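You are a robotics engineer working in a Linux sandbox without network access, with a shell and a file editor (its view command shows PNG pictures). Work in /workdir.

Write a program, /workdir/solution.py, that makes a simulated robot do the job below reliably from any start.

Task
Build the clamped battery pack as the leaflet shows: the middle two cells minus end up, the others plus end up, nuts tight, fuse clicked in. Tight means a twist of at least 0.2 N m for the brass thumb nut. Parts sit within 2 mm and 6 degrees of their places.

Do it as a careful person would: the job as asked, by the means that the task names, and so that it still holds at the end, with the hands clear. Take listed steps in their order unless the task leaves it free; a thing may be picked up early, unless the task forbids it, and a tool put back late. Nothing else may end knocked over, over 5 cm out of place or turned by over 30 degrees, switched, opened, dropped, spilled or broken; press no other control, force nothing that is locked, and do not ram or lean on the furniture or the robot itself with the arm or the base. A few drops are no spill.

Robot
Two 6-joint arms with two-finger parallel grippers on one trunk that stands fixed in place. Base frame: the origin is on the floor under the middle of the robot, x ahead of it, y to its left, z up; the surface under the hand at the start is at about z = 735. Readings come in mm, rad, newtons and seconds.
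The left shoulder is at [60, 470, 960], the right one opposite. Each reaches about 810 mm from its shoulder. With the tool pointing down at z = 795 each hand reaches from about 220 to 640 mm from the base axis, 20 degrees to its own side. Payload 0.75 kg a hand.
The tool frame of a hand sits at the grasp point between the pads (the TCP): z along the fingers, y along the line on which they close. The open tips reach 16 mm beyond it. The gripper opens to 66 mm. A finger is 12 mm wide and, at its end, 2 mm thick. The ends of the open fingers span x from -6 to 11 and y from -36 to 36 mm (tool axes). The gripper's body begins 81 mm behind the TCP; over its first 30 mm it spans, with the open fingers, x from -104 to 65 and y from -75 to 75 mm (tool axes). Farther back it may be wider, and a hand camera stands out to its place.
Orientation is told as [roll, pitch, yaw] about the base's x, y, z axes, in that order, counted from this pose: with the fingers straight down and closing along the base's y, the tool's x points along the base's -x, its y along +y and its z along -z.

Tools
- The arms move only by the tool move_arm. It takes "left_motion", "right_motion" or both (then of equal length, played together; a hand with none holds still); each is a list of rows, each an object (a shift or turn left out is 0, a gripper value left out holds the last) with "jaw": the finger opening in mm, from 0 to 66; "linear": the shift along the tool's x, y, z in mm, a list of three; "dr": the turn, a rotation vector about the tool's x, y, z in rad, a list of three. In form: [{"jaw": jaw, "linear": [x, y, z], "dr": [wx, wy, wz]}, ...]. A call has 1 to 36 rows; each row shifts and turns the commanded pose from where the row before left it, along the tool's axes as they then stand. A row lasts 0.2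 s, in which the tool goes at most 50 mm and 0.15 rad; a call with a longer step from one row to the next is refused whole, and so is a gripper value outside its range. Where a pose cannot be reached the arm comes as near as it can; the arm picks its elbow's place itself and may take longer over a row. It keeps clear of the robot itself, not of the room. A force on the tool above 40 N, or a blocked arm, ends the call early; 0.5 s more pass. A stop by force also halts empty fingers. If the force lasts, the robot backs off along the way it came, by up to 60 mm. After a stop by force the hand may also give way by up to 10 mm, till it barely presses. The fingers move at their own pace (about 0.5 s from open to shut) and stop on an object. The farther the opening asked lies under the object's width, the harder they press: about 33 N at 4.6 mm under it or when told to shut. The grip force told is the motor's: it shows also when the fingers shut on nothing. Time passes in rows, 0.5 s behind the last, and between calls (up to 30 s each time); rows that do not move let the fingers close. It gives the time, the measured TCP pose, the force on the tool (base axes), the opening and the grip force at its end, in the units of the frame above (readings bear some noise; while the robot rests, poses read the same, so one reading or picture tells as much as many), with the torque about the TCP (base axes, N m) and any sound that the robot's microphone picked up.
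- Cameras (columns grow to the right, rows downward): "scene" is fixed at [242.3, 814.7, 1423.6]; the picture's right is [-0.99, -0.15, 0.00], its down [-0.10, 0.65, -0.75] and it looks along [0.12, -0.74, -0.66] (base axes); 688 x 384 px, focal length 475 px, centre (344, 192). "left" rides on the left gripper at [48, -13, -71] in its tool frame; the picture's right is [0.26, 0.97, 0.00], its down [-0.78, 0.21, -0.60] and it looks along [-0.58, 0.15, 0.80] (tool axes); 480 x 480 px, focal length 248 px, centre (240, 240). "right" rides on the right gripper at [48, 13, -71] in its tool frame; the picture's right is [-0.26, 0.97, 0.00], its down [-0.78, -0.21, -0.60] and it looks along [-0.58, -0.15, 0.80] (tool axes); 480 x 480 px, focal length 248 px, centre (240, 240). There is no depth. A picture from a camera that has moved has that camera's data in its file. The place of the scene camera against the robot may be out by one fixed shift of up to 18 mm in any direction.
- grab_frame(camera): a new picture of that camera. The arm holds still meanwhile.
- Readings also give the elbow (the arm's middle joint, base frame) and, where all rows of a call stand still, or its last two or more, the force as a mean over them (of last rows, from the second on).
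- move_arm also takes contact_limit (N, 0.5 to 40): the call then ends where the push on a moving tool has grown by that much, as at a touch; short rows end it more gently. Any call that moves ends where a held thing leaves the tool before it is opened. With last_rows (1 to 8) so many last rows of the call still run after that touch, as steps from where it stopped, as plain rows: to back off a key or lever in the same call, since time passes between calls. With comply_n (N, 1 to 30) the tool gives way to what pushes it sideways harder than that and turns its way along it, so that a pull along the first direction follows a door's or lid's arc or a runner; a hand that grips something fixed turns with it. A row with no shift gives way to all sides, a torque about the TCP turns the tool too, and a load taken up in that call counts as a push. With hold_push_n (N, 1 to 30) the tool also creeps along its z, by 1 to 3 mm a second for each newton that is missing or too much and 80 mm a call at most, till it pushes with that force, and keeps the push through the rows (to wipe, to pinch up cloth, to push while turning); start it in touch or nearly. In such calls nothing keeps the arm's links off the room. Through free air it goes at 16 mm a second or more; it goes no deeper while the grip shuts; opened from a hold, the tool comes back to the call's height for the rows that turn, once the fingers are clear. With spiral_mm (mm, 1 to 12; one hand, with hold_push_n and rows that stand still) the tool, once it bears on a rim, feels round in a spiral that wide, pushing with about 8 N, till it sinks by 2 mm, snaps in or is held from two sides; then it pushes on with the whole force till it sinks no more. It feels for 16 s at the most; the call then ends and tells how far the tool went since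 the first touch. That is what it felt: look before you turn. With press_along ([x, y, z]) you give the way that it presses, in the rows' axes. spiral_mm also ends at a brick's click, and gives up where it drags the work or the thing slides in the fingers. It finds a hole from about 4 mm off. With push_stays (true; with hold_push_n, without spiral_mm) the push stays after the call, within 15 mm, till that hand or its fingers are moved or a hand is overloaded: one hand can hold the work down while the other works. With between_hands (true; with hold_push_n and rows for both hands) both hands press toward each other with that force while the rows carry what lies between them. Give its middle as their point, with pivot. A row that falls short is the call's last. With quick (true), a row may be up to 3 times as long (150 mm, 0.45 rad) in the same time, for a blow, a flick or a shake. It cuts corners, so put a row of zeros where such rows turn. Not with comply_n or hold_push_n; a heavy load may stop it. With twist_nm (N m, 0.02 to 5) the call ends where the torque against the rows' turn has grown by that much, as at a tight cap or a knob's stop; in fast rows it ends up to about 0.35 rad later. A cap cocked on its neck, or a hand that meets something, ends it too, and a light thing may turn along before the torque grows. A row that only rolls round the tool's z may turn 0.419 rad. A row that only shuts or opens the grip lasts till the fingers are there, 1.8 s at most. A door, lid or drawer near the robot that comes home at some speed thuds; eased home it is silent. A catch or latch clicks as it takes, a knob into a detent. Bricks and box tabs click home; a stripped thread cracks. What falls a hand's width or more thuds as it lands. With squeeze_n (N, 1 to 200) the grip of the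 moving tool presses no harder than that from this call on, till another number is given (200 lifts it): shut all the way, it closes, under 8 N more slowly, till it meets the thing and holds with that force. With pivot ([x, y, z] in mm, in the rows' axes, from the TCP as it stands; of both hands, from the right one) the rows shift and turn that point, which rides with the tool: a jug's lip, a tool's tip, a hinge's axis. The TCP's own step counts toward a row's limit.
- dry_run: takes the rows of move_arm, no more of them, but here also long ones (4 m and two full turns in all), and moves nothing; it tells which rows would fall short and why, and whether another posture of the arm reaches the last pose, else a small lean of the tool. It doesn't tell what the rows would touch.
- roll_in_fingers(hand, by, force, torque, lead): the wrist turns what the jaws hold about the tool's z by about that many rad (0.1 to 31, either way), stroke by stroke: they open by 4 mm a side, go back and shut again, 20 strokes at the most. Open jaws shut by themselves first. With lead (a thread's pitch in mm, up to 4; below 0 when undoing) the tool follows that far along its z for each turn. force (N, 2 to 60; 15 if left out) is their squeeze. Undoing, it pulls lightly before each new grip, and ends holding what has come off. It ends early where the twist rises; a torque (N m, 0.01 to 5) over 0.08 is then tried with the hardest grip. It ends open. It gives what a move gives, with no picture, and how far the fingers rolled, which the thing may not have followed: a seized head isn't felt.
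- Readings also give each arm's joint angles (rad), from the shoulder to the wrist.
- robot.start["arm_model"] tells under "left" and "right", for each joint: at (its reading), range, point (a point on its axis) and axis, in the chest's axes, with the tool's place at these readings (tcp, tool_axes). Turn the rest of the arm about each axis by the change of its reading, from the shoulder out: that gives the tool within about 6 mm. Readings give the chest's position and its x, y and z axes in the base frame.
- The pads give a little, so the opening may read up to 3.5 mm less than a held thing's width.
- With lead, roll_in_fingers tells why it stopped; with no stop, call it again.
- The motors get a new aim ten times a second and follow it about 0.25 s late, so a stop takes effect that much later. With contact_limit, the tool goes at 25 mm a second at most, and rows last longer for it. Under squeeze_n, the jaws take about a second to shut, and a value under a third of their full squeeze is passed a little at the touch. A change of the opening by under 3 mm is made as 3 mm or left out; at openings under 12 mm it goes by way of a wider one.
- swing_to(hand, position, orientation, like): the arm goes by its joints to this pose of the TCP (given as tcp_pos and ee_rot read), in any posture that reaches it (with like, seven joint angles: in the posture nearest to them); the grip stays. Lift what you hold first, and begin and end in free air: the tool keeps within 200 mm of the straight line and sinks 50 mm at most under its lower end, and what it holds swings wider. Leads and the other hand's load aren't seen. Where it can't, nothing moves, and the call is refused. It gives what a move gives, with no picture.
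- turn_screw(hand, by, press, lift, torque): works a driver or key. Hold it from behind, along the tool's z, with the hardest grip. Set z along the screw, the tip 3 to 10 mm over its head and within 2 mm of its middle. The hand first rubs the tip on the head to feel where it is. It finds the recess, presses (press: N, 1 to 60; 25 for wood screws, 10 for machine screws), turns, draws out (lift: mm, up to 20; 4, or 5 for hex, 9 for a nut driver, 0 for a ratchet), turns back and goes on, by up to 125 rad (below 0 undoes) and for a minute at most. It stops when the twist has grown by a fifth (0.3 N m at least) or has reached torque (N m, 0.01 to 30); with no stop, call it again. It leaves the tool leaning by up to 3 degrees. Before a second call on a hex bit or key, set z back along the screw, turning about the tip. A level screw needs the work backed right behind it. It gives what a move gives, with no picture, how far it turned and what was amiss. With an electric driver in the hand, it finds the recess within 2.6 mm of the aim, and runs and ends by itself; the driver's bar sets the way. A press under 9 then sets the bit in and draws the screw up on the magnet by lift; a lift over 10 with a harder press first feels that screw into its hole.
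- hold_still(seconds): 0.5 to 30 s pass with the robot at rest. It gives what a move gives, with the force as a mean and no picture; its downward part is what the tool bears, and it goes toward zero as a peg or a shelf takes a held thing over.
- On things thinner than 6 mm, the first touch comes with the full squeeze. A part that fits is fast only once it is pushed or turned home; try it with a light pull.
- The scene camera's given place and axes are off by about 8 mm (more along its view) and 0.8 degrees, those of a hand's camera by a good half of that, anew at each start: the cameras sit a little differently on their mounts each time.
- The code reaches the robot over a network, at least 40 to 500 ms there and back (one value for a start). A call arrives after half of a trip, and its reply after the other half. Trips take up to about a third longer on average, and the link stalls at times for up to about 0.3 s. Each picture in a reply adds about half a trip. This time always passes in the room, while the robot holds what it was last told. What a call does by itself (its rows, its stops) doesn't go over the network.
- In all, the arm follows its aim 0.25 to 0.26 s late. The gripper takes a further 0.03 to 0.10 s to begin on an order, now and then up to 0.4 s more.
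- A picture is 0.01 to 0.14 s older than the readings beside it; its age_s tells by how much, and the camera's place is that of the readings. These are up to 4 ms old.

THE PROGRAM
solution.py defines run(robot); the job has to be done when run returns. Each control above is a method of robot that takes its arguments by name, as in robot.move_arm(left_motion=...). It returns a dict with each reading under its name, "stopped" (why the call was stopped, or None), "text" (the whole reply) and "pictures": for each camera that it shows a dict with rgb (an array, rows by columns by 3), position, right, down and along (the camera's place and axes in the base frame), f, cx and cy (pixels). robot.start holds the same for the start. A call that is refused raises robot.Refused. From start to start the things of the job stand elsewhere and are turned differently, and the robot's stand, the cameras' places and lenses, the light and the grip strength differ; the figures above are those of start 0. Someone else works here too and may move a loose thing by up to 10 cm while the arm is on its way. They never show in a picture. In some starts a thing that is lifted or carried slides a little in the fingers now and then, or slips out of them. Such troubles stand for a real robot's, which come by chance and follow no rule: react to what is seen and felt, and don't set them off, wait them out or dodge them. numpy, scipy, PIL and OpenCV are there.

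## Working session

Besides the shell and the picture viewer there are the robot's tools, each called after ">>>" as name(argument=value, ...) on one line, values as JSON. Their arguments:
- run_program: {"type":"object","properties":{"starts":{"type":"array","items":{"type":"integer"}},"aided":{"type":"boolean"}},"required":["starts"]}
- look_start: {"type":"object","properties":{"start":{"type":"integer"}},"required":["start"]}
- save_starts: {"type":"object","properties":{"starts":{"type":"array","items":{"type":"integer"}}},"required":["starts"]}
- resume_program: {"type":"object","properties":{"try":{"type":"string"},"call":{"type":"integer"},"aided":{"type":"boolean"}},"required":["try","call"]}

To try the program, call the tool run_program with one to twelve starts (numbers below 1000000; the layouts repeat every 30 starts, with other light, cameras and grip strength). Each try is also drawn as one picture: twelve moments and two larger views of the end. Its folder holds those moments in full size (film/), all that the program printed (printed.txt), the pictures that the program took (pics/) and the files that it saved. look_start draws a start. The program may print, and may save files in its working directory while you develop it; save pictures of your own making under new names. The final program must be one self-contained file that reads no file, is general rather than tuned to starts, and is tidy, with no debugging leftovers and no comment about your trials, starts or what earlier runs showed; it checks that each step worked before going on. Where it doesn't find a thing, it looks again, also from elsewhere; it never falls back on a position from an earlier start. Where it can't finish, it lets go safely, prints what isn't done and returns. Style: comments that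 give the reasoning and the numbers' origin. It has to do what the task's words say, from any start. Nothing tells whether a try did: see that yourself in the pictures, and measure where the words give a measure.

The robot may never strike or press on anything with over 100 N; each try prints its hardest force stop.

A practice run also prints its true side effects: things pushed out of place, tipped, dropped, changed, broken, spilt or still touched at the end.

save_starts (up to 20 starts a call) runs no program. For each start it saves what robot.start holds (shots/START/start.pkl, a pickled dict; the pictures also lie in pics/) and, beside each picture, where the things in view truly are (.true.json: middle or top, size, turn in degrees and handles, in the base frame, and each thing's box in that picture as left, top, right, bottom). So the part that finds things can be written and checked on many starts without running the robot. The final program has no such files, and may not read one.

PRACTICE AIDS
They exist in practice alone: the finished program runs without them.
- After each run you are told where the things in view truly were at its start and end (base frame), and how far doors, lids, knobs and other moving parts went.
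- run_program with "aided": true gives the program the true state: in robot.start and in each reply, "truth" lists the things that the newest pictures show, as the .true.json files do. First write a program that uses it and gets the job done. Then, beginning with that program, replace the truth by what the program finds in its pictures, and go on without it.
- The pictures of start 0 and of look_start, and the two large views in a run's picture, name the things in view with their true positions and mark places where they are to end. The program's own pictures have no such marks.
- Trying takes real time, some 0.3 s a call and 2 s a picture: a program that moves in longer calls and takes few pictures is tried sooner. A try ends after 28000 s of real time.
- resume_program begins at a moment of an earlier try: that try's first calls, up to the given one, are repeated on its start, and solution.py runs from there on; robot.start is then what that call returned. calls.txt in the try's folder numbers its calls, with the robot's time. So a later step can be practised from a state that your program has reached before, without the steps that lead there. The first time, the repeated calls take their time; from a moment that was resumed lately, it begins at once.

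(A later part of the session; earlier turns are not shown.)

```bash
cd /workdir; ls; wc src/*; cat dev.json
```

```text
an.py
build.py
cal010.pkl
ck.py
col.pkl
dev.json
dev0.py
e1.py
e2.py
e3.py
e4.py
e5.py
e6.py
e7.py
ed.py
fits006.pkl
fits007.pkl
fits009.pkl
fr.py
head.py
kin0.py
lay.py
lg.py
lib.py
m1.py
m10.py
m11.py
m12.py
m13.py
m14.py
m15.py
m16.py
m17.py
m18.py
m19.py
m2.py
m20.py
m21.py
m22.py
m23.py
m24.py
m25.py
m26.py
m27.py
m28.py
m29.py
m3.py
m30.py
m31.py
m32.py
m33.py
m34.py
m35.py
m36.py
m37.py
m38.py
m39.py
m4.py
m40.py
m41.py
m42.py
m43.py
m44.py
m45.py
m46.py
m47.py
m5.py
m6.py
m7.py
m8.py
m9.py
mont.py
mounts010.pkl
p_body.py
p_dev.py
p_exp.py
p_exp_nut1.py
p_fuse.py
p_pulse.py
p_round.py
p_survey.py
pics
plot.py
rec.py
rp.py
runs
sc.py
sh.py
shots
solution.py
src
src_bak1
src_bak2
start0
t1.py
t2.py
t3.py
t4.py
t5.py
t6.py
t7.py
t8.py
tcp.py
tr.py
tri.py
tw.sh
v
vis0.py
    82    312   2459 src/a_geom.py
   253   1731  13330 src/b_arm.py
   264   2058  14632 src/c_shapes.py
   362   2762  21310 src/d_vision.py
   205   1357  11036 src/e_world.py
   339   2788  19766 src/f_plan.py
   674   4219  34409 src/g_steps.py
  2179  15227 116942 total
{}
```

```bash
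cd /workdir; cat src/g_*.py
```

```text
# ---------------------------------------------------------------------------
# The job.
# ---------------------------------------------------------------------------
class Task:
    """One part to build in: its seat in the pack, and the height of the rim or the rods' tips that it has to pass."""

    def __init__(self, words, shape, seat, rim):
        self.words, self.shape, self.seat = words, shape, seat
        self.drop = {NARROW: 7, WIDE: 7, CELL: 6}.get(shape, 0)     # the fingers have no room to take it any lower
        self.on_rods = shape in (*SLABS, SLEEVE, NUT)
        bottom = carry(seat, shape.skin)[:, 2].min()
        self.gate = rim - bottom                                    # so high over its seat it must be lined up
        self.rise = max(self.gate + 32, ROD_TOP + 22 - bottom)      # from here up it is clear of the pack

    def takes(self, thing):
        """Whether this loose thing will do.  A cell is not turned over: two of the six stand minus end up."""
        return thing.shape is self.shape and thing.seat is None and thing.pose[2, 2] * self.seat[2, 2] > -0.5


CLAMPED = 91.0     # the top of the terminal plate, which the nuts bear on
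THREAD = 6.0       # a nut slips onto its rod till it is so far over that
LEAD = 1.0         # and then goes down by this much a turn
TWIST = 0.29       # N m: the 0.2 that the task asks, 0.03 for the wrist's own friction, and twice the reading's noise
STROKE = 5.15      # the roll of the wrist in one stroke, well within its range
# The leaflet's steps.  Each seat's height is the sum of the parts under it.
TASKS = [
    Task('narrow plate into the base', NARROW, flat(-24, 0, 10), 12),
    Task('wide plate into the base', WIDE, flat(12, 0, 10), 12),
    Task('lower frame', LOWER, flat(0, 0, 14), ROD_TOP),
    *(Task('cell, minus end up', CELL, flat(x, y, 14) @ END_OVER_END, 26) for x, y in SLOTS if x == 0),
    *(Task('cell, plus end up', CELL, flat(x, y, 14), 26) for x, y in SLOTS if x != 0),
    *(Task('sleeve', SLEEVE, flat(x, 0, 26), ROD_TOP) for x in (-ROD_X, ROD_X)),
    Task('upper frame', UPPER, flat(0, 0, 72), ROD_TOP),
    Task('wide plate into the upper frame', WIDE, flat(-12, 0, 79), 81),
    Task('narrow plate into the upper frame', NARROW, flat(24, 0, 79), 81),
    Task('terminal plate', TERMINAL, flat(0, 0, 83), ROD_TOP),
    *(Task('nut', NUT, flat(x, 0, CLAMPED + THREAD), ROD_TOP) for x in (-ROD_X, ROD_X)),
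    Task('fuse', FUSE, flat(0, 0, 92), 102),
]
# How far a thing may sit from where it is believed to in the fingers: along x, along z, and turned about y.
AS_TAKEN = (1.7, 0.7, 0.015)       # it still stands at its known height
UNMOVED = (0.3, 0.5, 0.01)
AS_CARRIED = (0.3, 3.3, 0.09)      # it can have slid down or tipped
AFTER_A_SLIP = (2.5, 4.1, 0.15)
# Where a part that does not go in is tried next: again at the middle, then on two rings round it.
SEARCH = [(0, 0), (0, 0), *circle(0.9)[::3], *circle(1.7)[1::2]]


def looking(x, y, z, yaw, lean):
    """Hand pose whose camera looks toward `yaw`, with the fingers leaning that way; angles in degrees."""
    return pose((x, y, z), rot(Z * yaw * DEG) @ rot(-Y * lean * DEG) @ POINT_DOWN)


PARKED = {'left': looking(310, 470, 980, 0, -10), 'right': looking(310, -470, 980, 0, -10)}
# These cover the bench from two sides at least, and vary every joint for the sake of the calibration.
SURVEY = {'left': [(300, 400, 950, 0, -10), (470, 380, 940, -10, -10), (440, 150, 940, -25, -8), (290, 130, 950, -20, -10),
                   (380, 90, 930, 50, -5), (400, 250, 930, -110, 0), (520, 120, 930, -50, 12)],
          'right': [(300, -260, 950, 0, -10), (420, -100, 940, 20, 0), (290, -40, 950, 15, -8), (340, -40, 930, 95, 0),
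                    (370, 40, 920, 60, 18), (480, -30, 920, 45, 18), (400, -100, 920, -45, 0)]}


class Job:
    def __init__(self, robot):
        self.robot = robot
        self.arms = [Arm(robot, 'left'), Arm(robot, 'right')]
        self.world = World(self.arms)
        self.built = []          # the things in the pack, from the base up
        self.pack = None         # the pack's pose
        self.done = {}           # for each task that is done, its thing
        self.tight = False       # whether both nuts are

    # ----- moving and looking -----

    def look(self, arm):
        if arm.held:
            arm.held.pose = arm.hand @ arm.held.grip
        return View(self.robot.grab_frame(camera=arm.side)['pictures'][arm.side], arm)

    def travel(self, arm, hand, jaw=None):
        """Go to a pose by a clear way, with the other arm parked unless it holds the pack down."""
        for other in self.arms:
            if other is not arm and other.bend > 0 and norm((other.hand - PARKED[other.side])[:3, 3]) > 40:
                other.follow(route(self.world, other, PARKED[other.side]))
        if jaw is not None and abs(jaw - arm.jaw) < 1:
            jaw = None
        arm.command = None       # over thousands of rows the summed command drifts, so it is set anew
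        if not arm.follow(route(self.world, arm, hand), jaw=jaw):
            raise Trouble(f'the {arm.side} arm was stopped on its way')

    def survey(self):
        """Learn where the cameras and the hands truly are, and find all the parts."""
        world, views = self.world, []
        for arm in self.arms:
            arm.jump(arm.joints_for(PARKED[arm.side]))
        for arm in self.arms:
            self.travel(arm, looking(*SURVEY[arm.side][0]))
            fingers = []
            for jaw in (20, 35, 50):
                arm.grip(jaw)
                fingers.append(self.look(arm))
            arm.mount = find_mount(fingers, arm.sign)
            own = []
            for place in SURVEY[arm.side]:
                self.travel(arm, looking(*place), WIDEST)
                own.append(self.look(arm))
            arm.wood = find_wood(own)
            views += own
        world.find_bearings(views)
        for shape in COUNTS:
            world.discover(shape, views)
            if shape in (TERMINAL, CELL, FUSE):
                world.calibrate()
        world.chart(views)
        for shape in COUNTS:
            if shape in world.missing():
                self.search(shape)

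    def views_of(self, point, count=2, before=None):
        """Pictures of a point from 170 mm off, from sides as different as can be had, also from a camera's `before`."""
        hands = np.array([looking(*point, *angles) @ pose((20, 0, -170)) for angles in grid(range(0, 360, 30), [0, 15, 30])])
        arm = min((arm for arm in self.arms if not arm.held), key=lambda arm: np.sort(strain(arm, hands))[4])
        costs, points = strain(arm, hands), np.vstack([self.world.solids(None), self.world.relief])
        costs += [(30 - room(arm, hand, WIDEST, points)) / 3 for hand in hands]
        sides, views = unit((hands @ arm.mount)[:, :2, 3] - point[:2]), []
        while len(views) < count and costs.min() < np.inf:
            if before is not None:
                costs += 3 * (1 + sides @ unit(before[:2, 3] - point[:2])) ** 2
            self.travel(arm, hands[costs.argmin()], WIDEST)
            views.append(self.look(arm))
            before = views[-1].camera
        return views

    def searching(self, likely):
        """Pictures from round a likely point, then from all over the bench."""
        points = sorted(grid([340, 520], [-220, -40, 140, 320]), key=lambda point: norm(point - likely[:2]))
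        return (self.views_of(np.append(point[:2], TABLE)) for point in [likely] + points)

    def search(self, shape):
        """Look until all things of a shape are known again."""
        for views in self.searching(self.world.last_seen.get(shape, (420, 100))):
            self.world.review(views)
            if shape not in self.world.missing():
                return
        raise Trouble(f'a {shape.name} is nowhere to be seen')

    def find_pack(self):
        """Measure the pack's pose anew.  Someone may have shifted it, but is taken not to have turned it round."""
        deck, height = self.deck, self.deck.seat[2, 3]
        usual = next(stance for stance in STANCES if stance.shape is deck.shape)
        raised = Stance(deck.shape, usual.rests, [(name, z + height, *rest) for name, z, *rest in usual.pattern])
        loose = [thing for thing in self.world.things if thing.seat is None]
        for views in self.searching(self.pack[:3, 3]):
            fits = []
            for view in views:
                for pack in [self.pack] + view.candidates(raised, loose)[:4]:
                    pack = pack @ EITHER_WAY[int(pack[:3, 0] @ self.pack[:3, 0] < 0)]
                    others = [(thing.shape, pack @ thing.seat) for thing in self.built if thing is not deck]
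                    fits.append(view.sight(deck.shape, pack @ deck.seat, 10, 1.5, blockers=others))
            fit = best_of(fit for fit in fits if good(fit, 0.7, 0.25))
            if fit:
                return self.move_pack(fit.pose @ inv(deck.seat))
        raise Trouble('the pack is nowhere to be seen')

    # ----- taking and setting down -----

    def pick(self, thing, move):
        """Take a thing as planned.  Tells whether it did; if not, what is known of the thing has changed."""
        arm, world, planned = move.arm, self.world, thing.pose
        skew, plate = inv(planned) @ move.start, thing.shape in PLATES
        jaw = opening(move.width + 20 * norm(rotvec(skew)), 7 if plate else PICK_PLAY)
        self.travel(arm, move.start @ move.grip @ pose(-Z * HOVER), jaw)
        view = self.look(arm)
        fit = world.sight(view, thing, 8, sink=1.5)
        if not good(fit, 0.7, 0.25) or abs(fit.pose[2, 3] - planned[2, 3]) > 4:
            world.forget(thing)
            world.review([view])
            return False
        thing.pose = levelled(fit.pose, planned)
        if world.orient(thing, [view]):
            return False
        if thing in world.stays and norm((thing.pose - planned)[:3, 3]) < 4:
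            thing.fits.append(fit)
            world.calibrate()
        world.touch(thing)
        thing.pose = pose(fit.pose[:3, 3], levelled(fit.pose, planned)[:3, :3])
        hand = thing.pose @ skew @ move.grip
        if not arm.reaches(hand):
            return False
        arm.land(hand, 1.5, 0.7 if 0 < move.grip[2, 3] < 1.5 else 1.2, -hand[:3, 2] * 10)       # finer just over the bench
        arm.grip(0)
        if not -4.5 < arm.jaw - move.width < 2:       # the pads give by up to 3.5 mm
            arm.grip(jaw)
            arm.line(hand @ pose(-Z * HOVER))
            return False
        # Closing has centred the thing between the fingers and squared it to them.
        off = unstep(inv(hand) @ arm.hand) * (1, 0, 1, 0, 1, 0)
        arm.held, arm.clasp, thing.grip, thing.handled = thing, arm.jaw, inv(move.grip @ step(off)), True
        self.check_held(self.look(arm), (AS_TAKEN, AFTER_A_SLIP))
        arm.line(drawn_in(arm, pose(Z * 30) @ arm.hand))
        return True

    def check_held(self, view, doubts=(UNMOVED, AS_CARRIED, AFTER_A_SLIP)):
        """Measure anew how the thing sits in the fingers.  Tells whether the picture showed that."""
        arm, thing, best = view.arm, view.arm.held, None
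        blockers = self.world.blockers(thing, thing.pose)
        for doubt in doubts:       # a farther move is believed only if it explains the picture clearly better
            fit = view.sight_held(thing.shape, thing.grip, doubt, blockers)
            least = 0.86 if thing.shape in PLATES and doubt is not doubts[0] else 0.6       # copper on copper fits many ways
            if good(fit, max(least, best.share + 0.06 if best else 0), 0.1):
                best = fit
            if good(best, 0.88, 0.1):
                break
        if best:
            thing.pose, thing.grip = best.pose, inv(arm.hand) @ best.pose
        return best is not None

    def let_go(self, arm):
        """Open the fingers as far as the neighbours allow."""
        thing, hand = arm.held, arm.hand
        points = self.world.solids(thing)
        points = points[points[:, 2] > hand[2, 3] + 1.5]
        jaws = [opening(arm.jaw + 1.5, play) for play in (20, 14, 9, PLACE_PLAY)]
        thing.pose, thing.grip, arm.held = hand @ thing.grip, None, None
        arm.grip(next((jaw for jaw in jaws if room(arm, hand, jaw, points) > 3), jaws[-1]))

    def set_down(self, thing, move):
        """Stand the held thing on the bench, and see that it stands there."""
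        arm = move.arm
        self.travel(arm, drawn_in(arm, pose(Z * 35) @ move.end @ inv(thing.grip)))
        self.check_held(self.look(arm))
        hand = move.end @ inv(thing.grip)
        arm.line(pose(Z * 8) @ hand)
        arm.line(pose(-Z * 2) @ hand, 3)
        self.let_go(arm)
        thing.pose = levelled(thing.pose, move.end)
        arm.line(hand @ pose(-Z * HOVER))
        fit = self.world.sight(self.look(arm), thing, 6)
        if good(fit, 0.7, 0.25):
            thing.pose, thing.fits = levelled(fit.pose, move.end), [fit]
            self.world.stays.append(thing)
        else:
            self.world.forget(thing)

    def put_down(self, arm):
        """Stand the held thing on the nearest free spot that suits the way it is held."""
        thing, world = arm.held, self.world
        spots = np.vstack([world.spots(thing, rest, 16) for rest in rests_on_bench(thing.shape)])
        if thing.shape.ends == 0:
            spots = (spots[:, None] @ GRIPS[thing.shape].turns).reshape(-1, 4, 4)
        hands, points = spots @ inv(thing.grip), np.vstack([world.solids(thing), world.relief])
        costs = strain(arm, hands) + norm(hands[:, :2, 3] - arm.hand[:2, 3], axis=1) / 200
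        best = min(np.argsort(costs)[:300:3],
                   key=lambda k: costs[k] + 8 * math.exp(-room(arm, hands[k], opening(arm.jaw), points) / 8))
        self.set_down(thing, Move(0, arm, end=spots[best]))

    # ----- the pack -----

    def move_pack(self, pack):
        self.pack = pack
        for thing in self.built:
            thing.pose = pack @ thing.seat

    @property
    def deck(self):
        """The uppermost big part in the pack, which is what shows best of it."""
        return [thing for thing in self.built if thing.shape in SLABS][-1]

    def sight_pack(self, view, on_rods, span=None):
        """Measure the pack's pose: afresh within `span` mm, or else as a small correction."""
        world, deck = self.world, self.deck
        blockers = world.blockers(deck, deck.pose)
        fit = None if span else view.refine(deck.shape, deck.pose, spread(0.7, (0.003, 0.003, 0.006)), blockers)
        if not good(fit, 0.75, 0.15):
            fit = best_of([fit, world.sight(view, deck, span or 4, sink=1.5)])
        if not good(fit, 0.65, 0.15):
            return False
        self.move_pack(fit.pose @ inv(deck.seat))
        if on_rods and deck.shape is not BASE:      # the frames have 0.6 mm of play on the rods
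            blockers = [(thing.shape, thing.pose) for thing in self.built[1:] + [view.arm.held] if thing]
< truncated lines 282-361 >
...= []
        for view in views:
            self.sight_pack(view, task.on_rods, 4)
            seat = self.pack @ thing.seat
            sink, lean = (1.0, 0.02) if task.shape in PLATES else (2.5, 0.03)
            fit = view.sight(thing.shape, seat, span, sink, lean, self.world.blockers(thing, seat))
            if good(fit, 0.6, 0.2):
                sightings.append((fit, inv(view.camera) @ seat))
        if not sightings:
            return None
        misfit = lambda six: np.concatenate([six / (span, span, 2.5, 0.03, 0.03, 0.1)]
                                            + [fit.misfit(seat @ step(six)) for fit, seat in sightings])
        off, slope = jacobian(misfit, np.zeros(6))
        return step(-np.linalg.lstsq(slope, off, rcond=None)[0])

    def inspect(self, views, task, thing, span=3):
        """See whether a thing is in its seat.  If so, its task is done and it is part of the pack from now on."""
        off = self.offset(views, task, thing, span)
        self.built = [other for other in self.built if other is not thing]
        self.done.pop(task, None)
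        seat = self.pack @ thing.seat
        if off is None:
            seated = False
        elif task.shape in PLATES:       # a pocket has 1 mm of play; a plate beyond that has an edge up on the ridge
            moves = carry(off, thing.shape.hulls[0]) - thing.shape.hulls[0]
            seated = np.abs(moves[:, :2]).max() < (1.0 if moves[:, 2].max() > 1.3 else 1.8)
        else:                 # one picture tells the height to a few mm; a part that is hung up stands at its gate
            seated = norm(self.miss(thing, seat @ off) / (3, 3, np.clip(task.gate / 2, 4, 6))) < 1
        if seated:
            self.done[task] = thing
            self.built.append(thing)
            self.move_pack(self.pack)
        elif off is not None and task.shape in PLATES:
            thing.pose, thing.seat = levelled(seat @ off, pose(Z * 2) @ seat), None
        else:
            thing.pose = seat
            self.world.forget(thing)

    def line_up(self, arm, task, over, height, aside=(0, 0)):
        """Hold the thing so high over its seat, and land anew till a picture shows it there to half a mm or so."""
        for allowed in np.linspace(0.45, 0.85, 12):
            arm.land(over(height, aside), allowed, 1.3, tries=6)
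            arm.settle()
            seen = all(self.aim(arm, task)) or allowed > 0.55
            if seen and np.abs(self.miss(arm.held)[:2] - aside).max() < allowed:
                return
        raise Trouble(f'the {task.shape.name} cannot be held still over its seat')

    def insert(self, arm, task, over):
        """Lower the held thing into its hole or over the rods.  Where it is stopped, lift it and try beside."""
        for aside in SEARCH:
            arm.land(over(task.gate + 3, aside), 0.7, 2)
            if self.sink(arm, task, lambda height: over(height, aside)):
                return
            arm.line(over(task.gate + 8), 6)
            self.aim(arm, task)
        raise Trouble(f'the {task.shape.name} does not go in')

    def plug(self, arm, task, over):
        """Set the fuse's blades into the slot and push, harder each time, till its latch is heard."""
        height = lambda: (arm.hand - over(0))[2, 3]
        for aside in SEARCH:
            self.line_up(arm, task, over, task.gate + 3, aside)
            arm.heard = ''
            arm.line(over(4, aside), 3)
            arm.push(arm.joints, -Z * 5)
            if height() < 8.3:       # in the slot the blades meet their clips 6.5 mm over the seat; its rim is at 10
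                home = arm.joints_for(pose(-Z * height()) @ arm.hand)
                for force in (3, 10, 17, 24):       # push fits take 24 N at most
                    arm.push(home, -Z * force)
                    if 'snap' in arm.heard or 'click' in arm.heard:
                        break
            arm.settle()
            if 'snap' in arm.heard or 'click' in arm.heard:
                return
            self.aim(arm, task)
            if self.miss(arm.held)[2] < 2:       # home unheard: lifting it would lift the pack
                return
            arm.line(over(task.gate + 8), 6)
            self.aim(arm, task)
        raise Trouble('the fuse does not click in')

    def sink(self, arm, task, over):
        """Go down to the seat in stages, so that a jam builds up no more than about 15 N.  Tells whether it got there."""
        levels = np.linspace(max(task.gate - 4.5, 0), task.drop - 1, int((task.gate - task.drop) / 9) + 2)
        for level in levels:
            arm.line(over(level), 3.5)
            short = (arm.hand - over(max(level, 0)))[2, 3]
            # The arm bends under a load, so its readings show only part of the way that it falls short.
            if short + max(arm.force[2] - 4, 0) / 3 * (level > 2) > (3 if level in levels[[0, -1]] else 4.5):
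                return False
            if level == levels[0] and task.shape in SLABS:       # stopped on one rod only, it tips in the fingers
                self.check_held(self.look(arm))
                if angle_between(arm.held.pose[:3, 2], self.pack[:3, 2]) > 3 * DEG:
                    return False
        return True

    def free_hands(self):
        """After any trouble: get the hands clear and empty, and learn where the pack now is."""
        for arm in self.arms:
            if arm.held and not arm.holds():
                arm.held.pose = arm.hand @ arm.held.grip
                self.world.forget(arm.held)
                arm.held = None
        self.raise_hands()
        for arm in self.arms:
            if arm.held:
                arm.held.seat = None
                self.put_down(arm)
        if self.built:
            self.find_pack()

    def recover(self, trouble):
        for _ in range(4):
            print(f'Trouble: {trouble}.')
            try:
                return self.free_hands()
            except Trouble as further:
                trouble = further
        raise trouble

    def attempt(self, thing, move, task=None):
        """Take a thing, and either build it in for a task or set it down elsewhere."""
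        try:
            if self.pick(thing, move):
                self.build_in(task, thing, move) if task else self.set_down(thing, move)
        except Trouble as trouble:
            if not move.arm.held and thing not in self.built:
                self.world.forget(thing)
            self.recover(trouble)

    def advance(self, task):
        """Make one try at a task, or look for its part."""
        if task.shape not in self.world.missing():
            thing, move, final = plan_task(self.world, self.pack, task)
            if not thing:
                raise Trouble(f'no hand can take the {task.shape.name}')
            return self.attempt(thing, move, task if final else None)
        if norm((self.world.last_seen.get(task.shape, Z) - self.pack[:3, 3])[:2]) < 90:
            thing = Thing(task.shape, self.pack @ task.seat)       # it may be in its seat after all
            thing.seat = task.seat.copy()
            views = self.views_of(self.pack[:3, 3] + Z * task.seat[2, 3], 3)
            self.world.things.append(thing)
            self.inspect(views, task, thing, 10 if task.shape in PLATES else 3)
        if task.shape in self.world.missing():
            self.search(task.shape)

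    def do(self, tasks):
        """Work till these tasks are done, always at the first that is not."""
        tries = dict.fromkeys(tasks, 0)
        while task := next((task for task in tasks if task not in self.done), None):
            tries[task] += 1
            if tries[task] > 12:
                raise Trouble(f'the {task.shape.name} could not be built in')
            self.advance(task)

    def place_base(self):
        """Bring the base to where both hands can work on it."""
        world, move = self.world, None
        for _ in range(5):
            if BASE in world.missing():
                self.search(BASE)
            base = world.all(BASE)[0]
            arrived = move and norm((base.pose - move.end)[:2, [0, 3]] * (60, 1)) < 8
            move = None if arrived else plan_site(world, base, TASKS)
            if not move:
                world.touch(base)
                base.seat, self.built, self.pack = pose(), [base], base.pose
                return
            self.attempt(base, move)
        raise Trouble('the base could not be moved within reach')

    # ----- the nuts -----

    def stroke(self, arm, nut, angle, push, piece, limit):
        """Turn a nut by one stroke of the wrist, as Arm.twist does.  Tells whether the twist reached the limit."""

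        def wound_up(height):
            """The hand so high over its grip on the nut's rim, with the wrist rolled back."""
            at, grip = pose(Z * (height + 4)) @ nut.pose, GRIPS[NUT].hands[0, 0]
            return at @ flat(0, 0, 0, STROKE / 2 - arm.sign * arm.joints_for(at @ grip)[5]) @ grip

        if norm((arm.hand - wound_up(0))[:3, 3]) < 15:       # it is there from the last stroke
            arm.roll(arm.sign * arm.joints[5] - STROKE / 2)
        else:
            self.raise_hands()
            self.travel(arm, wound_up(HOVER), opening(NUT_WIDTH))
        if not self.sight_pack(self.look(arm), False, 6):
            raise Trouble('the pack is not where it was')
        if norm((arm.hand - wound_up(0))[:3, 3] / (1.2, 1.2, 2)) > 1:
            arm.land(wound_up(0), 0.7, 1.2)
        arm.grip(0)
        if abs(arm.jaw - NUT_WIDTH + 1) > 3:
            raise Trouble('the fingers have missed the nut')
        turned, reached = arm.twist(angle, push, piece, limit)
        nut.seat[2, 3] = max(nut.seat[2, 3] - LEAD * turned / (2 * math.pi), CLAMPED)
        self.move_pack(self.pack)
        arm.grip(opening(NUT_WIDTH))
        return reached

    def run_down(self, nut):
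        """Spin a nut down till it nearly bears.  A push of 10 N keeps the pack still under so little twist."""
        arm = min(self.arms, key=lambda arm: norm(nut.middle - shoulder(arm.sign)))
        for _ in range(12):
            angle = (nut.seat[2, 3] - CLAMPED - 0.3) / LEAD * 2 * math.pi
            if angle > 1:
                self.stroke(arm, nut, min(angle, STROKE), 10, STROKE, TWIST)

    def shift_pack(self):
        """Carry the pack to where both hands can work on it, unless it is there."""
        for _ in range(3):
            if awkwardness(self.pack) < 1:
                return
            self.raise_hands()
            pack = Thing(PACK, self.pack)
            pack.handled, move = True, plan_shift(self.world, pack)
            if not move.arm or awkwardness(move.end) > awkwardness(self.pack) - 0.2:
                return
            try:
                if self.pick(pack, move):
                    self.set_down(pack, move)
            finally:
                self.move_pack(levelled(move.arm.hand @ pack.grip if move.arm.held else pack.pose, self.pack))
            if pack not in self.world.stays:
                self.find_pack()

    def hold_down(self, arm, nut, other):
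        """Press on a nut with shut fingers, leaning back so far that the other hand can spin over the other nut."""
        arm.grip(0)
        arm.bend = -1
        hands = np.array([looking(*carry(nut.pose, Z * 18.5), yaw, 66) for yaw in range(0, 360, 5)])       # a tip's corner on it
        gaps = np.array([norm((carry(hand, HAND_CORNERS * (1, arm.sign, 1)) - other.middle)[:, :2], axis=1).min() for hand in hands])
        costs = strain(arm, hands) + (np.maximum(150 - gaps, 0) / 6) ** 2       # a spinning hand sweeps a radius of 112 mm
        hand = hands[costs.argmin()]
        if costs.min() < np.inf:
            arm.jump(arm.joints_for(pose(Z * 90) @ hand))
        if norm((arm.hand - hand)[:2, 3]) > 25 or arm.joints[4] > 0:
            raise Trouble(f'the {arm.side} hand cannot get to the pack')
        arm.land(pose(Z * 12) @ hand, 1.5, 4)
        arm.line(pose(Z * (hand[2, 3] - 2 - arm.hand[2, 3])) @ arm.hand, 3)
        for _ in range(2):       # the links bend under the first push, which takes some of it off
            arm.push(arm.joints, -Z * 14)

    def let_up(self, arm):
        """Take the hand that holds the pack down away."""
        if arm.joints[4] < 0:
            arm.line(pose(Z * 90) @ arm.hand)
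        arm.bend = 1
        arm.jump(arm.joints_for(PARKED[arm.side]))

    def tighten(self, nut, other, limit):
        """Tighten a nut to a twist, while the other hand keeps the pack from turning along."""
        self.shift_pack()
        holder, arm = sorted(self.arms, key=lambda arm: arm.sign * (nut.middle - other.middle)[1])
        self.raise_hands()
        self.travel(holder, PARKED[holder.side])
        try:
            self.hold_down(holder, other, nut)
            # Once a nut bears, its twist grows by 0.15 N m in 0.3 rad.
            if not any(self.stroke(arm, nut, STROKE, 4, 0.3, limit) for _ in range(4)):
                raise Trouble('a nut does not get tight')
        finally:
            arm.grip(opening(NUT_WIDTH))
            self.raise_hands()
            self.let_up(holder)

    def clamp(self):
        """Run both nuts down, then tighten them by turns: one alone would tip the terminal plate."""
        one, other = (thing for thing in self.built if thing.shape is NUT)
        for action, *arguments in ((self.run_down, one), (self.run_down, other), (self.tighten, one, other, 0.13),
                                   (self.tighten, other, one, TWIST), (self.tighten, one, other, TWIST)):
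            for last in (False, False, True):
                try:
                    action(*arguments)
                    break
                except Trouble as trouble:
                    for arm in self.arms:
                        if not arm.held:
                            arm.grip(opening(NUT_WIDTH, 20))
                    self.recover(trouble)
                    if last:
                        raise
        self.tight = True

    # ----- the whole job -----

    def work(self):
        self.survey()
        self.place_base()
        self.do(TASKS[:-1])
        self.clamp()
        self.do(TASKS)

    def withdraw(self):
        """Leave nothing in the fingers, and take the hands away."""
        try:
            if any(arm.held for arm in self.arms):
                self.free_hands()
        finally:
            self.raise_hands()
            for arm in self.arms:
                if arm.mount is not None:
                    self.travel(arm, PARKED[arm.side])


def run(robot):
    job = Job(robot)
    for part in (job.work, job.withdraw):
        try:
            part()
        except Exception as trouble:       # whatever it was, the hands must still be cleared
            print(f'Stopped: {trouble}.')
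    left = [task.words for task in TASKS if task not in job.done] + ['tightening the nuts'] * (not job.tight)
    print('Not done: ' + '; '.join(left) if left else 'The pack is built, its nuts are tight and the fuse is in.')
```

```bash
cd /workdir; sed -n 280,364p src/g_*.py; cat p_dev.py
```

```text
        if on_rods and deck.shape is not BASE:      # the frames have 0.6 mm of play on the rods
            blockers = [(thing.shape, thing.pose) for thing in self.built[1:] + [view.arm.held] if thing]
            fit = view.refine(RODS, self.pack, spread((0.5, 0.5, 0.2), (0.001, 0.001, 0.008)), blockers)
            if good(fit, 0.5, 0.02):
                self.move_pack(fit.pose)
        return True

    def vantage(self, view, hand):
        """A pose near this one from which the pack shows well past the fingers and what they hold."""
        arm, deck = view.arm, self.deck
        mount = inv(arm.hand) @ view.camera

        def worth(at):
            camera = inv(at @ mount)
            others = [(thing.shape, camera @ thing.pose) for thing in self.built if thing is not deck]
            others.append((arm.held.shape, inv(mount) @ arm.held.grip))
            weights = view.outline(deck.shape, camera @ deck.pose, others)[3]
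            return 15 * min(weights.sum(), 220) ** 0.5 - 0.5 * norm((at - hand)[:3, 3]) if arm.reaches(at, 0.02) else -np.inf

        across = range(-120, 121, 30)
        return max(pose(grid(across, across, [0])) @ hand, key=worth)

    def aim(self, arm, task, span=None):
        """See in one picture how the thing is held and where the pack stands.  Tells which of the two it showed."""
        view = self.look(arm)
        return self.check_held(view), self.sight_pack(view, task.on_rods, span)

    def miss(self, thing, at=None):
        """How far a thing's middle is from its seat, in the pack's axes."""
        return carry(inv(self.pack) @ (thing.pose if at is None else at), thing.shape.middle) - carry(thing.seat, thing.shape.middle)

    def build_in(self, task, thing, move):
        """Bring the held thing to its seat and let go of it there."""
        arm = move.arm
        thing.seat = pose(-Z * task.drop) @ inv(self.pack) @ move.end

        def over(height, aside=(0, 0)):
            """The hand's pose that holds the thing so high over its seat.  A plate levels itself as it drops."""
            grip = pose(thing.grip[:3, 3], inv(move.grip)[:3, :3]) if task.shape in PLATES else thing.grip
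            return self.pack @ pose((*aside, height)) @ thing.seat @ inv(grip)

        view = self.look(arm)
        seen = self.check_held(view)
        for last in (False, True):
            self.travel(arm, self.vantage(view, drawn_in(arm, over(task.rise))))
            seen_again, pack_seen = self.aim(arm, task, 8)
            if pack_seen:
                break
            if last:
                raise Trouble('the pack does not show past the hand')
            self.find_pack()
        if not (seen or seen_again) or not arm.reaches(np.array([over(0), over(task.gate + 8)]), -0.01).all():
            raise Trouble(f'the {task.shape.name} sits askew in the fingers')
        arm.line(drawn_in(arm, over(task.rise)), 15)
        arm.line(over(task.gate + 30))
        self.aim(arm, task)
        if task.shape in PLATES:       # touching the ridge with a plate would drag the light base along
            tips = carry(inv(thing.grip), [4.9 * X, -4.9 * X])[:, 2].min()
            self.line_up(arm, task, over, max(4.2, 3.8 - tips))
        else:
            (self.plug if task.shape is FUSE else self.insert)(arm, task, over)
        self.let_go(arm)
        arm.line(pose(Z * 45) @ arm.hand, 6)
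        views = [self.look(arm)]
        self.raise_hands()
        if task.shape in PLATES:       # only pictures from several sides tell the 2 mm between pocket and ridge
            views += self.views_of(self.pack[:3, 3] + Z * task.seat[2, 3], 2, views[0].camera)
            for other, plate in list(self.done.items()):
                if other.shape in PLATES and other.seat[2, 3] == task.seat[2, 3]:       # the fingers may have jolted its neighbour
                    self.inspect(views, other, plate)
        self.inspect(views, task, thing)

    def raise_hands(self):
        """Raise a hand that is at the pack till it and its load are clear of the rods and the fuse."""
        for arm in self.arms:
            lowest = carry(arm.hand @ arm.held.grip, arm.held.shape.skin)[:, 2].min() if arm.held else arm.hand[2, 3]
            if self.built and arm.bend > 0 and lowest < TABLE + ROD_TOP + 25 and norm((arm.hand - self.pack)[:2, 3]) < 110:
                arm.line(drawn_in(arm, pose(Z * (TABLE + ROD_TOP + 30 - lowest)) @ arm.hand), 6)

    def offset(self, views, task, thing, span):
        """A thing's pose against its seat, from all the pictures that show it within `span` mm of that.  Else None."""
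        sightings = []
        for view in views:
            self.sight_pack(view, task.on_rods, 4)
            seat = self.pack @ thing.seat
import pickle,copyreg,traceback,os,time,json,sys
_SH={s.name:s for s in list(COUNTS)+[RODS,WELL,STAND,PACK]}
class _P(pickle.Pickler):
    def persistent_id(s,o):
        if isinstance(o,Shape) and o.name in _SH: return o.name
        if isinstance(o,Rec): return 'robot'
        if isinstance(o,Task): return 'task%d'%TASKS.index(o)
def _load(f,robot):
    class U(pickle.Unpickler):
        def persistent_load(s,p): return robot if p=='robot' else TASKS[int(p[4:])] if p.startswith('task') else _SH[p]
        def find_class(s,m,n): return globals()[n] if n in('Job','Arm','World','Thing','Fit','Move') else super().find_class(m,n)
    return U(f).load()
class _P2(_P):
    def reducer_override(s,o):
        if type(o).__name__ in('Job','Arm','World','Thing','Fit','Move'): return (copyreg._reconstructor,(dict,dict,{'__cls':type(o).__name__}),None,None,iter(o.__dict__.items()))
        return NotImplemented
def _thaw(o,seen):
    if id(o) in seen: return seen[id(o)]
    if isinstance(o,dict) and '__cls' in o:
        x=seen[id(o)]=object.__new__(globals()[o['__cls']]); x.__dict__.update({k:_thaw(v,seen) for k,v in o.items() if k!='__cls'}); return x
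    if isinstance(o,dict): return {k:_thaw(v,seen) for k,v in o.items()}
    if isinstance(o,list):
        x=seen[id(o)]=[]; x+=[_thaw(v,seen) for v in o]; return x
    return o
def thaw(path,robot):
    k,n,j=_load(open(path,'rb'),robot); return k,n,_thaw(j,{})
class Rec:
    Refused=Exception
    def __init__(s,robot): s.r=robot; s.start=robot.start; s.n=0; s.f=open('rec.pkl','wb'); s.Refused=robot.Refused; s.dump('start',{},robot.start); s.t=0
    def dump(s,name,kw,rep):
        rep=dict(rep); rep['pictures']={c:{k:v for k,v in p.items() if k!='rgb'} for c,p in (rep.get('pictures') or {}).items()}; pickle.dump((s.n,name,kw,rep),s.f); s.f.flush()
    def __getattr__(s,name):
        def call(**kw):
            s.n+=1; rep=getattr(s.r,name)(**kw); s.dump(name,kw,rep); s.t=rep.get('t',s.t)
            if rep.get('heard'): LOG('NOTE heard',name,rep['heard'])
            if rep.get('stopped') or 'out of reach' in rep['text'] or 'would meet' in rep['text']: LOG('!!',name,rep.get('stopped'),'' if rep.get('stopped') else rep['text'][:160].replace('\n',' '))
            return rep
        return call
R=None; LOGF=None
def LOG(*a,loud=False):
    t=' '.join(np.array2string(np.asarray(x,float),precision=1,suppress_small=True,separator=',').replace(' ','') if isinstance(x,(np.ndarray,tuple)) else ('%.2f'%x if isinstance(x,float) else str(x)) for x in a)
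    LOGF.write(f'{R.n:4d} {R.t:6.0f} {t}\n'); LOGF.flush()
    if loud: print(R.n,t)
def six(T): v=unstep(T); return np.r_[v[:3],v[3:]/DEG]
def wrapm(cls,name,before=None,after=None):
    f=getattr(cls,name)
    def g(s,*a,**k):
        c=before(s,*a,**k) if before else None
        r=f(s,*a,**k)
        if after: after(s,c,r,*a,**k)
        return r
    setattr(cls,name,g)
FITS=[]; TQ=[]
def _fit(v,c,r,shape,guess,prior,blockers=(),*a,**k): v.__dict__.setdefault('drawn',[]).append((shape,r,blockers)); FITS[:]=FITS[-3:]+[(shape.name,r)]
def fs(k=-1): n,f=FITS[k]; return f'{n[:4]}:'+('%.2f/%.2f'%(f.share,f.shown) if f else 'None')
def instrument():
    wrapm(View,'fit',after=_fit)
    wrapm(Arm,'land',lambda s,*a,**k:R.n,lambda s,c,r,hand,*a,**k:LOG('  land',r,R.n-c,(s.hand-hand)[:3,3],'F',s.force))
    wrapm(Arm,'line',None,lambda s,c,r,hand,pace=10,**k:pace<5 and LOG('  line z%.1f'%(hand[2,3]-TABLE),(s.hand-hand)[:3,3],'F',s.force))
    wrapm(Arm,'grip',None,lambda s,c,r,j,**k:LOG('  grip',float(j),s.jaw))
    wrapm(Job,'recover',lambda s,t:LOG(' RECOVER',str(t)[:90],loud=True))
    wrapm(Job,'find_pack',lambda s:s.pack,lambda s,c,r:LOG(' FINDPACK',six(inv(c)@s.pack)))
    wrapm(World,'forget',lambda s,t:LOG(' FORGET',t.shape.name,t.middle))
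    wrapm(Job,'check_held',lambda s,v,*a:v.arm.held.grip,lambda s,c,r,v,*a:LOG('  held',r,fs(),six(v.arm.held.grip@inv(c))))
    wrapm(Job,'sight_pack',lambda s,*a,**k:s.pack,lambda s,c,r,*a,**k:LOG('  pack',r,fs(-2),fs(),six(inv(c)@s.pack)))
    wrapm(Job,'offset',None,lambda s,c,r,v,task,thing,span:LOG('  offset',thing.shape.name,fs(),None if r is None else s.miss(thing,s.pack@thing.seat@r),None if r is None else six(r)[3:]))
    wrapm(Job,'inspect',None,lambda s,c,r,v,task,*a:task in s.done or LOG(' NOT SEATED',task.words,loud=True))
    wrapm(Job,'pick',lambda s,t,m:(LOG(' pick',t.shape.name,t.middle,m.arm.side,'cost',float(m.cost),'w',float(m.width),'lean %.0f'%(angle_between((t.pose@m.grip)[:3,2],-Z)/DEG),'to',m.end[:3,3]),t.pose)[1],lambda s,c,r,t,m:LOG('  picked',r,fs(),(t.pose-c)[:3,3]))
    wrapm(Job,'aim',None,lambda s,c,r,arm,*a:LOG('  miss',s.miss(arm.held),six(inv(s.pack@arm.held.seat)@arm.held.pose)[3:]))
    wrapm(Job,'sink',None,lambda s,c,r,*a:LOG('  sink',r))
    wrapm(Job,'search',lambda s,sh,*a:LOG(' SEARCH',sh.name,loud=True))
    wrapm(Job,'set_down',lambda s,t,m:LOG(' set_down',m.end[:3,3],'%.0f'%(yaw_of(m.end)/DEG)))
    wrapm(Arm,'twist',lambda s,*a:(TQ.clear(),s.hand)[1],lambda s,c,r,*a:LOG('  twist %.2f'%r[0],' '.join('%d'%(100*t[0]) for t in TQ[1:-1]),'F',TQ[-2][1].round(),(TQ[-2][2]-c)[:3,3]))
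    wrapm(Arm,'play',None,lambda s,*a,**k:TQ.append((s.torque[2],s.force,s.hand)))
    wrapm(Arm,'push',None,lambda s,c,r,rest,f,*a:s.held and s.held.shape is FUSE and LOG('  push',float(f[2]),JOB.miss(s.held,s.hand@s.held.grip),'F',s.force,s.heard[-20:]))
    wrapm(Job,'hold_down',None,lambda s,c,r,a,n,o:LOG(' hold',a.side,(a.hand[:3,3]-carry(n.pose,Z*18.5)),'F',a.force,'q',a.joints*10))
    wrapm(Job,'let_up',lambda s,a:LOG(' letup',a.hand[:3,3],'F',a.force))
    wrapm(Job,'stroke',None,lambda s,c,r,a,n,*b:LOG(' turn',n.seat[:3,3],s.pack[:2,3],'%.0f'%(yaw_of(s.pack)/DEG)))
    wrapm(Job,'vantage',None,lambda s,c,r,v,h:LOG('  vantage',rot(-Z*yaw_of(h))@(r-h)[:3,3]))
def save(job,k):
    with open(f'ck{k}.pkl','wb') as f: _P2(f).dump((k,R.n,job))
def dostep(job,k):
    if k==17: job.clamp(); LOG('TIGHT',job.tight,loud=not job.tight)
    else: job.survey() if k==-2 else job.place_base() if k==-1 else job.withdraw() if k==19 else job.do(TASKS[:min(k,17)+1])
def run(robot):
    global R,LOGF,JOB
    R=Rec(robot); LOGF=open('log.txt','w'); instrument(); cfg=json.load(open('/workdir/dev.json')); t0=time.process_time()
    try:
        k0=-2
        if robot.start['t']>1:
            k0,R.n,job=thaw(cfg['resume'],R)
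            for a in job.arms: a.read(robot.start); a.bend=1
            for t in job.world.things+job.world.stays: t.__dict__.setdefault('askew',False)
        else: job=Job(R)
        JOB=job
        for k in range(k0,cfg.get('upto',20)):
            if k>-2: save(job,k)
            LOG('STEP',k,TASKS[k].words if 0<=k<17 else '')
            dostep(job,k)
        save(job,k+1)
    except Exception as e:
        LOG('FAIL',k,repr(e),loud=True); LOGF.write(traceback.format_exc()); LOGF.flush()
```

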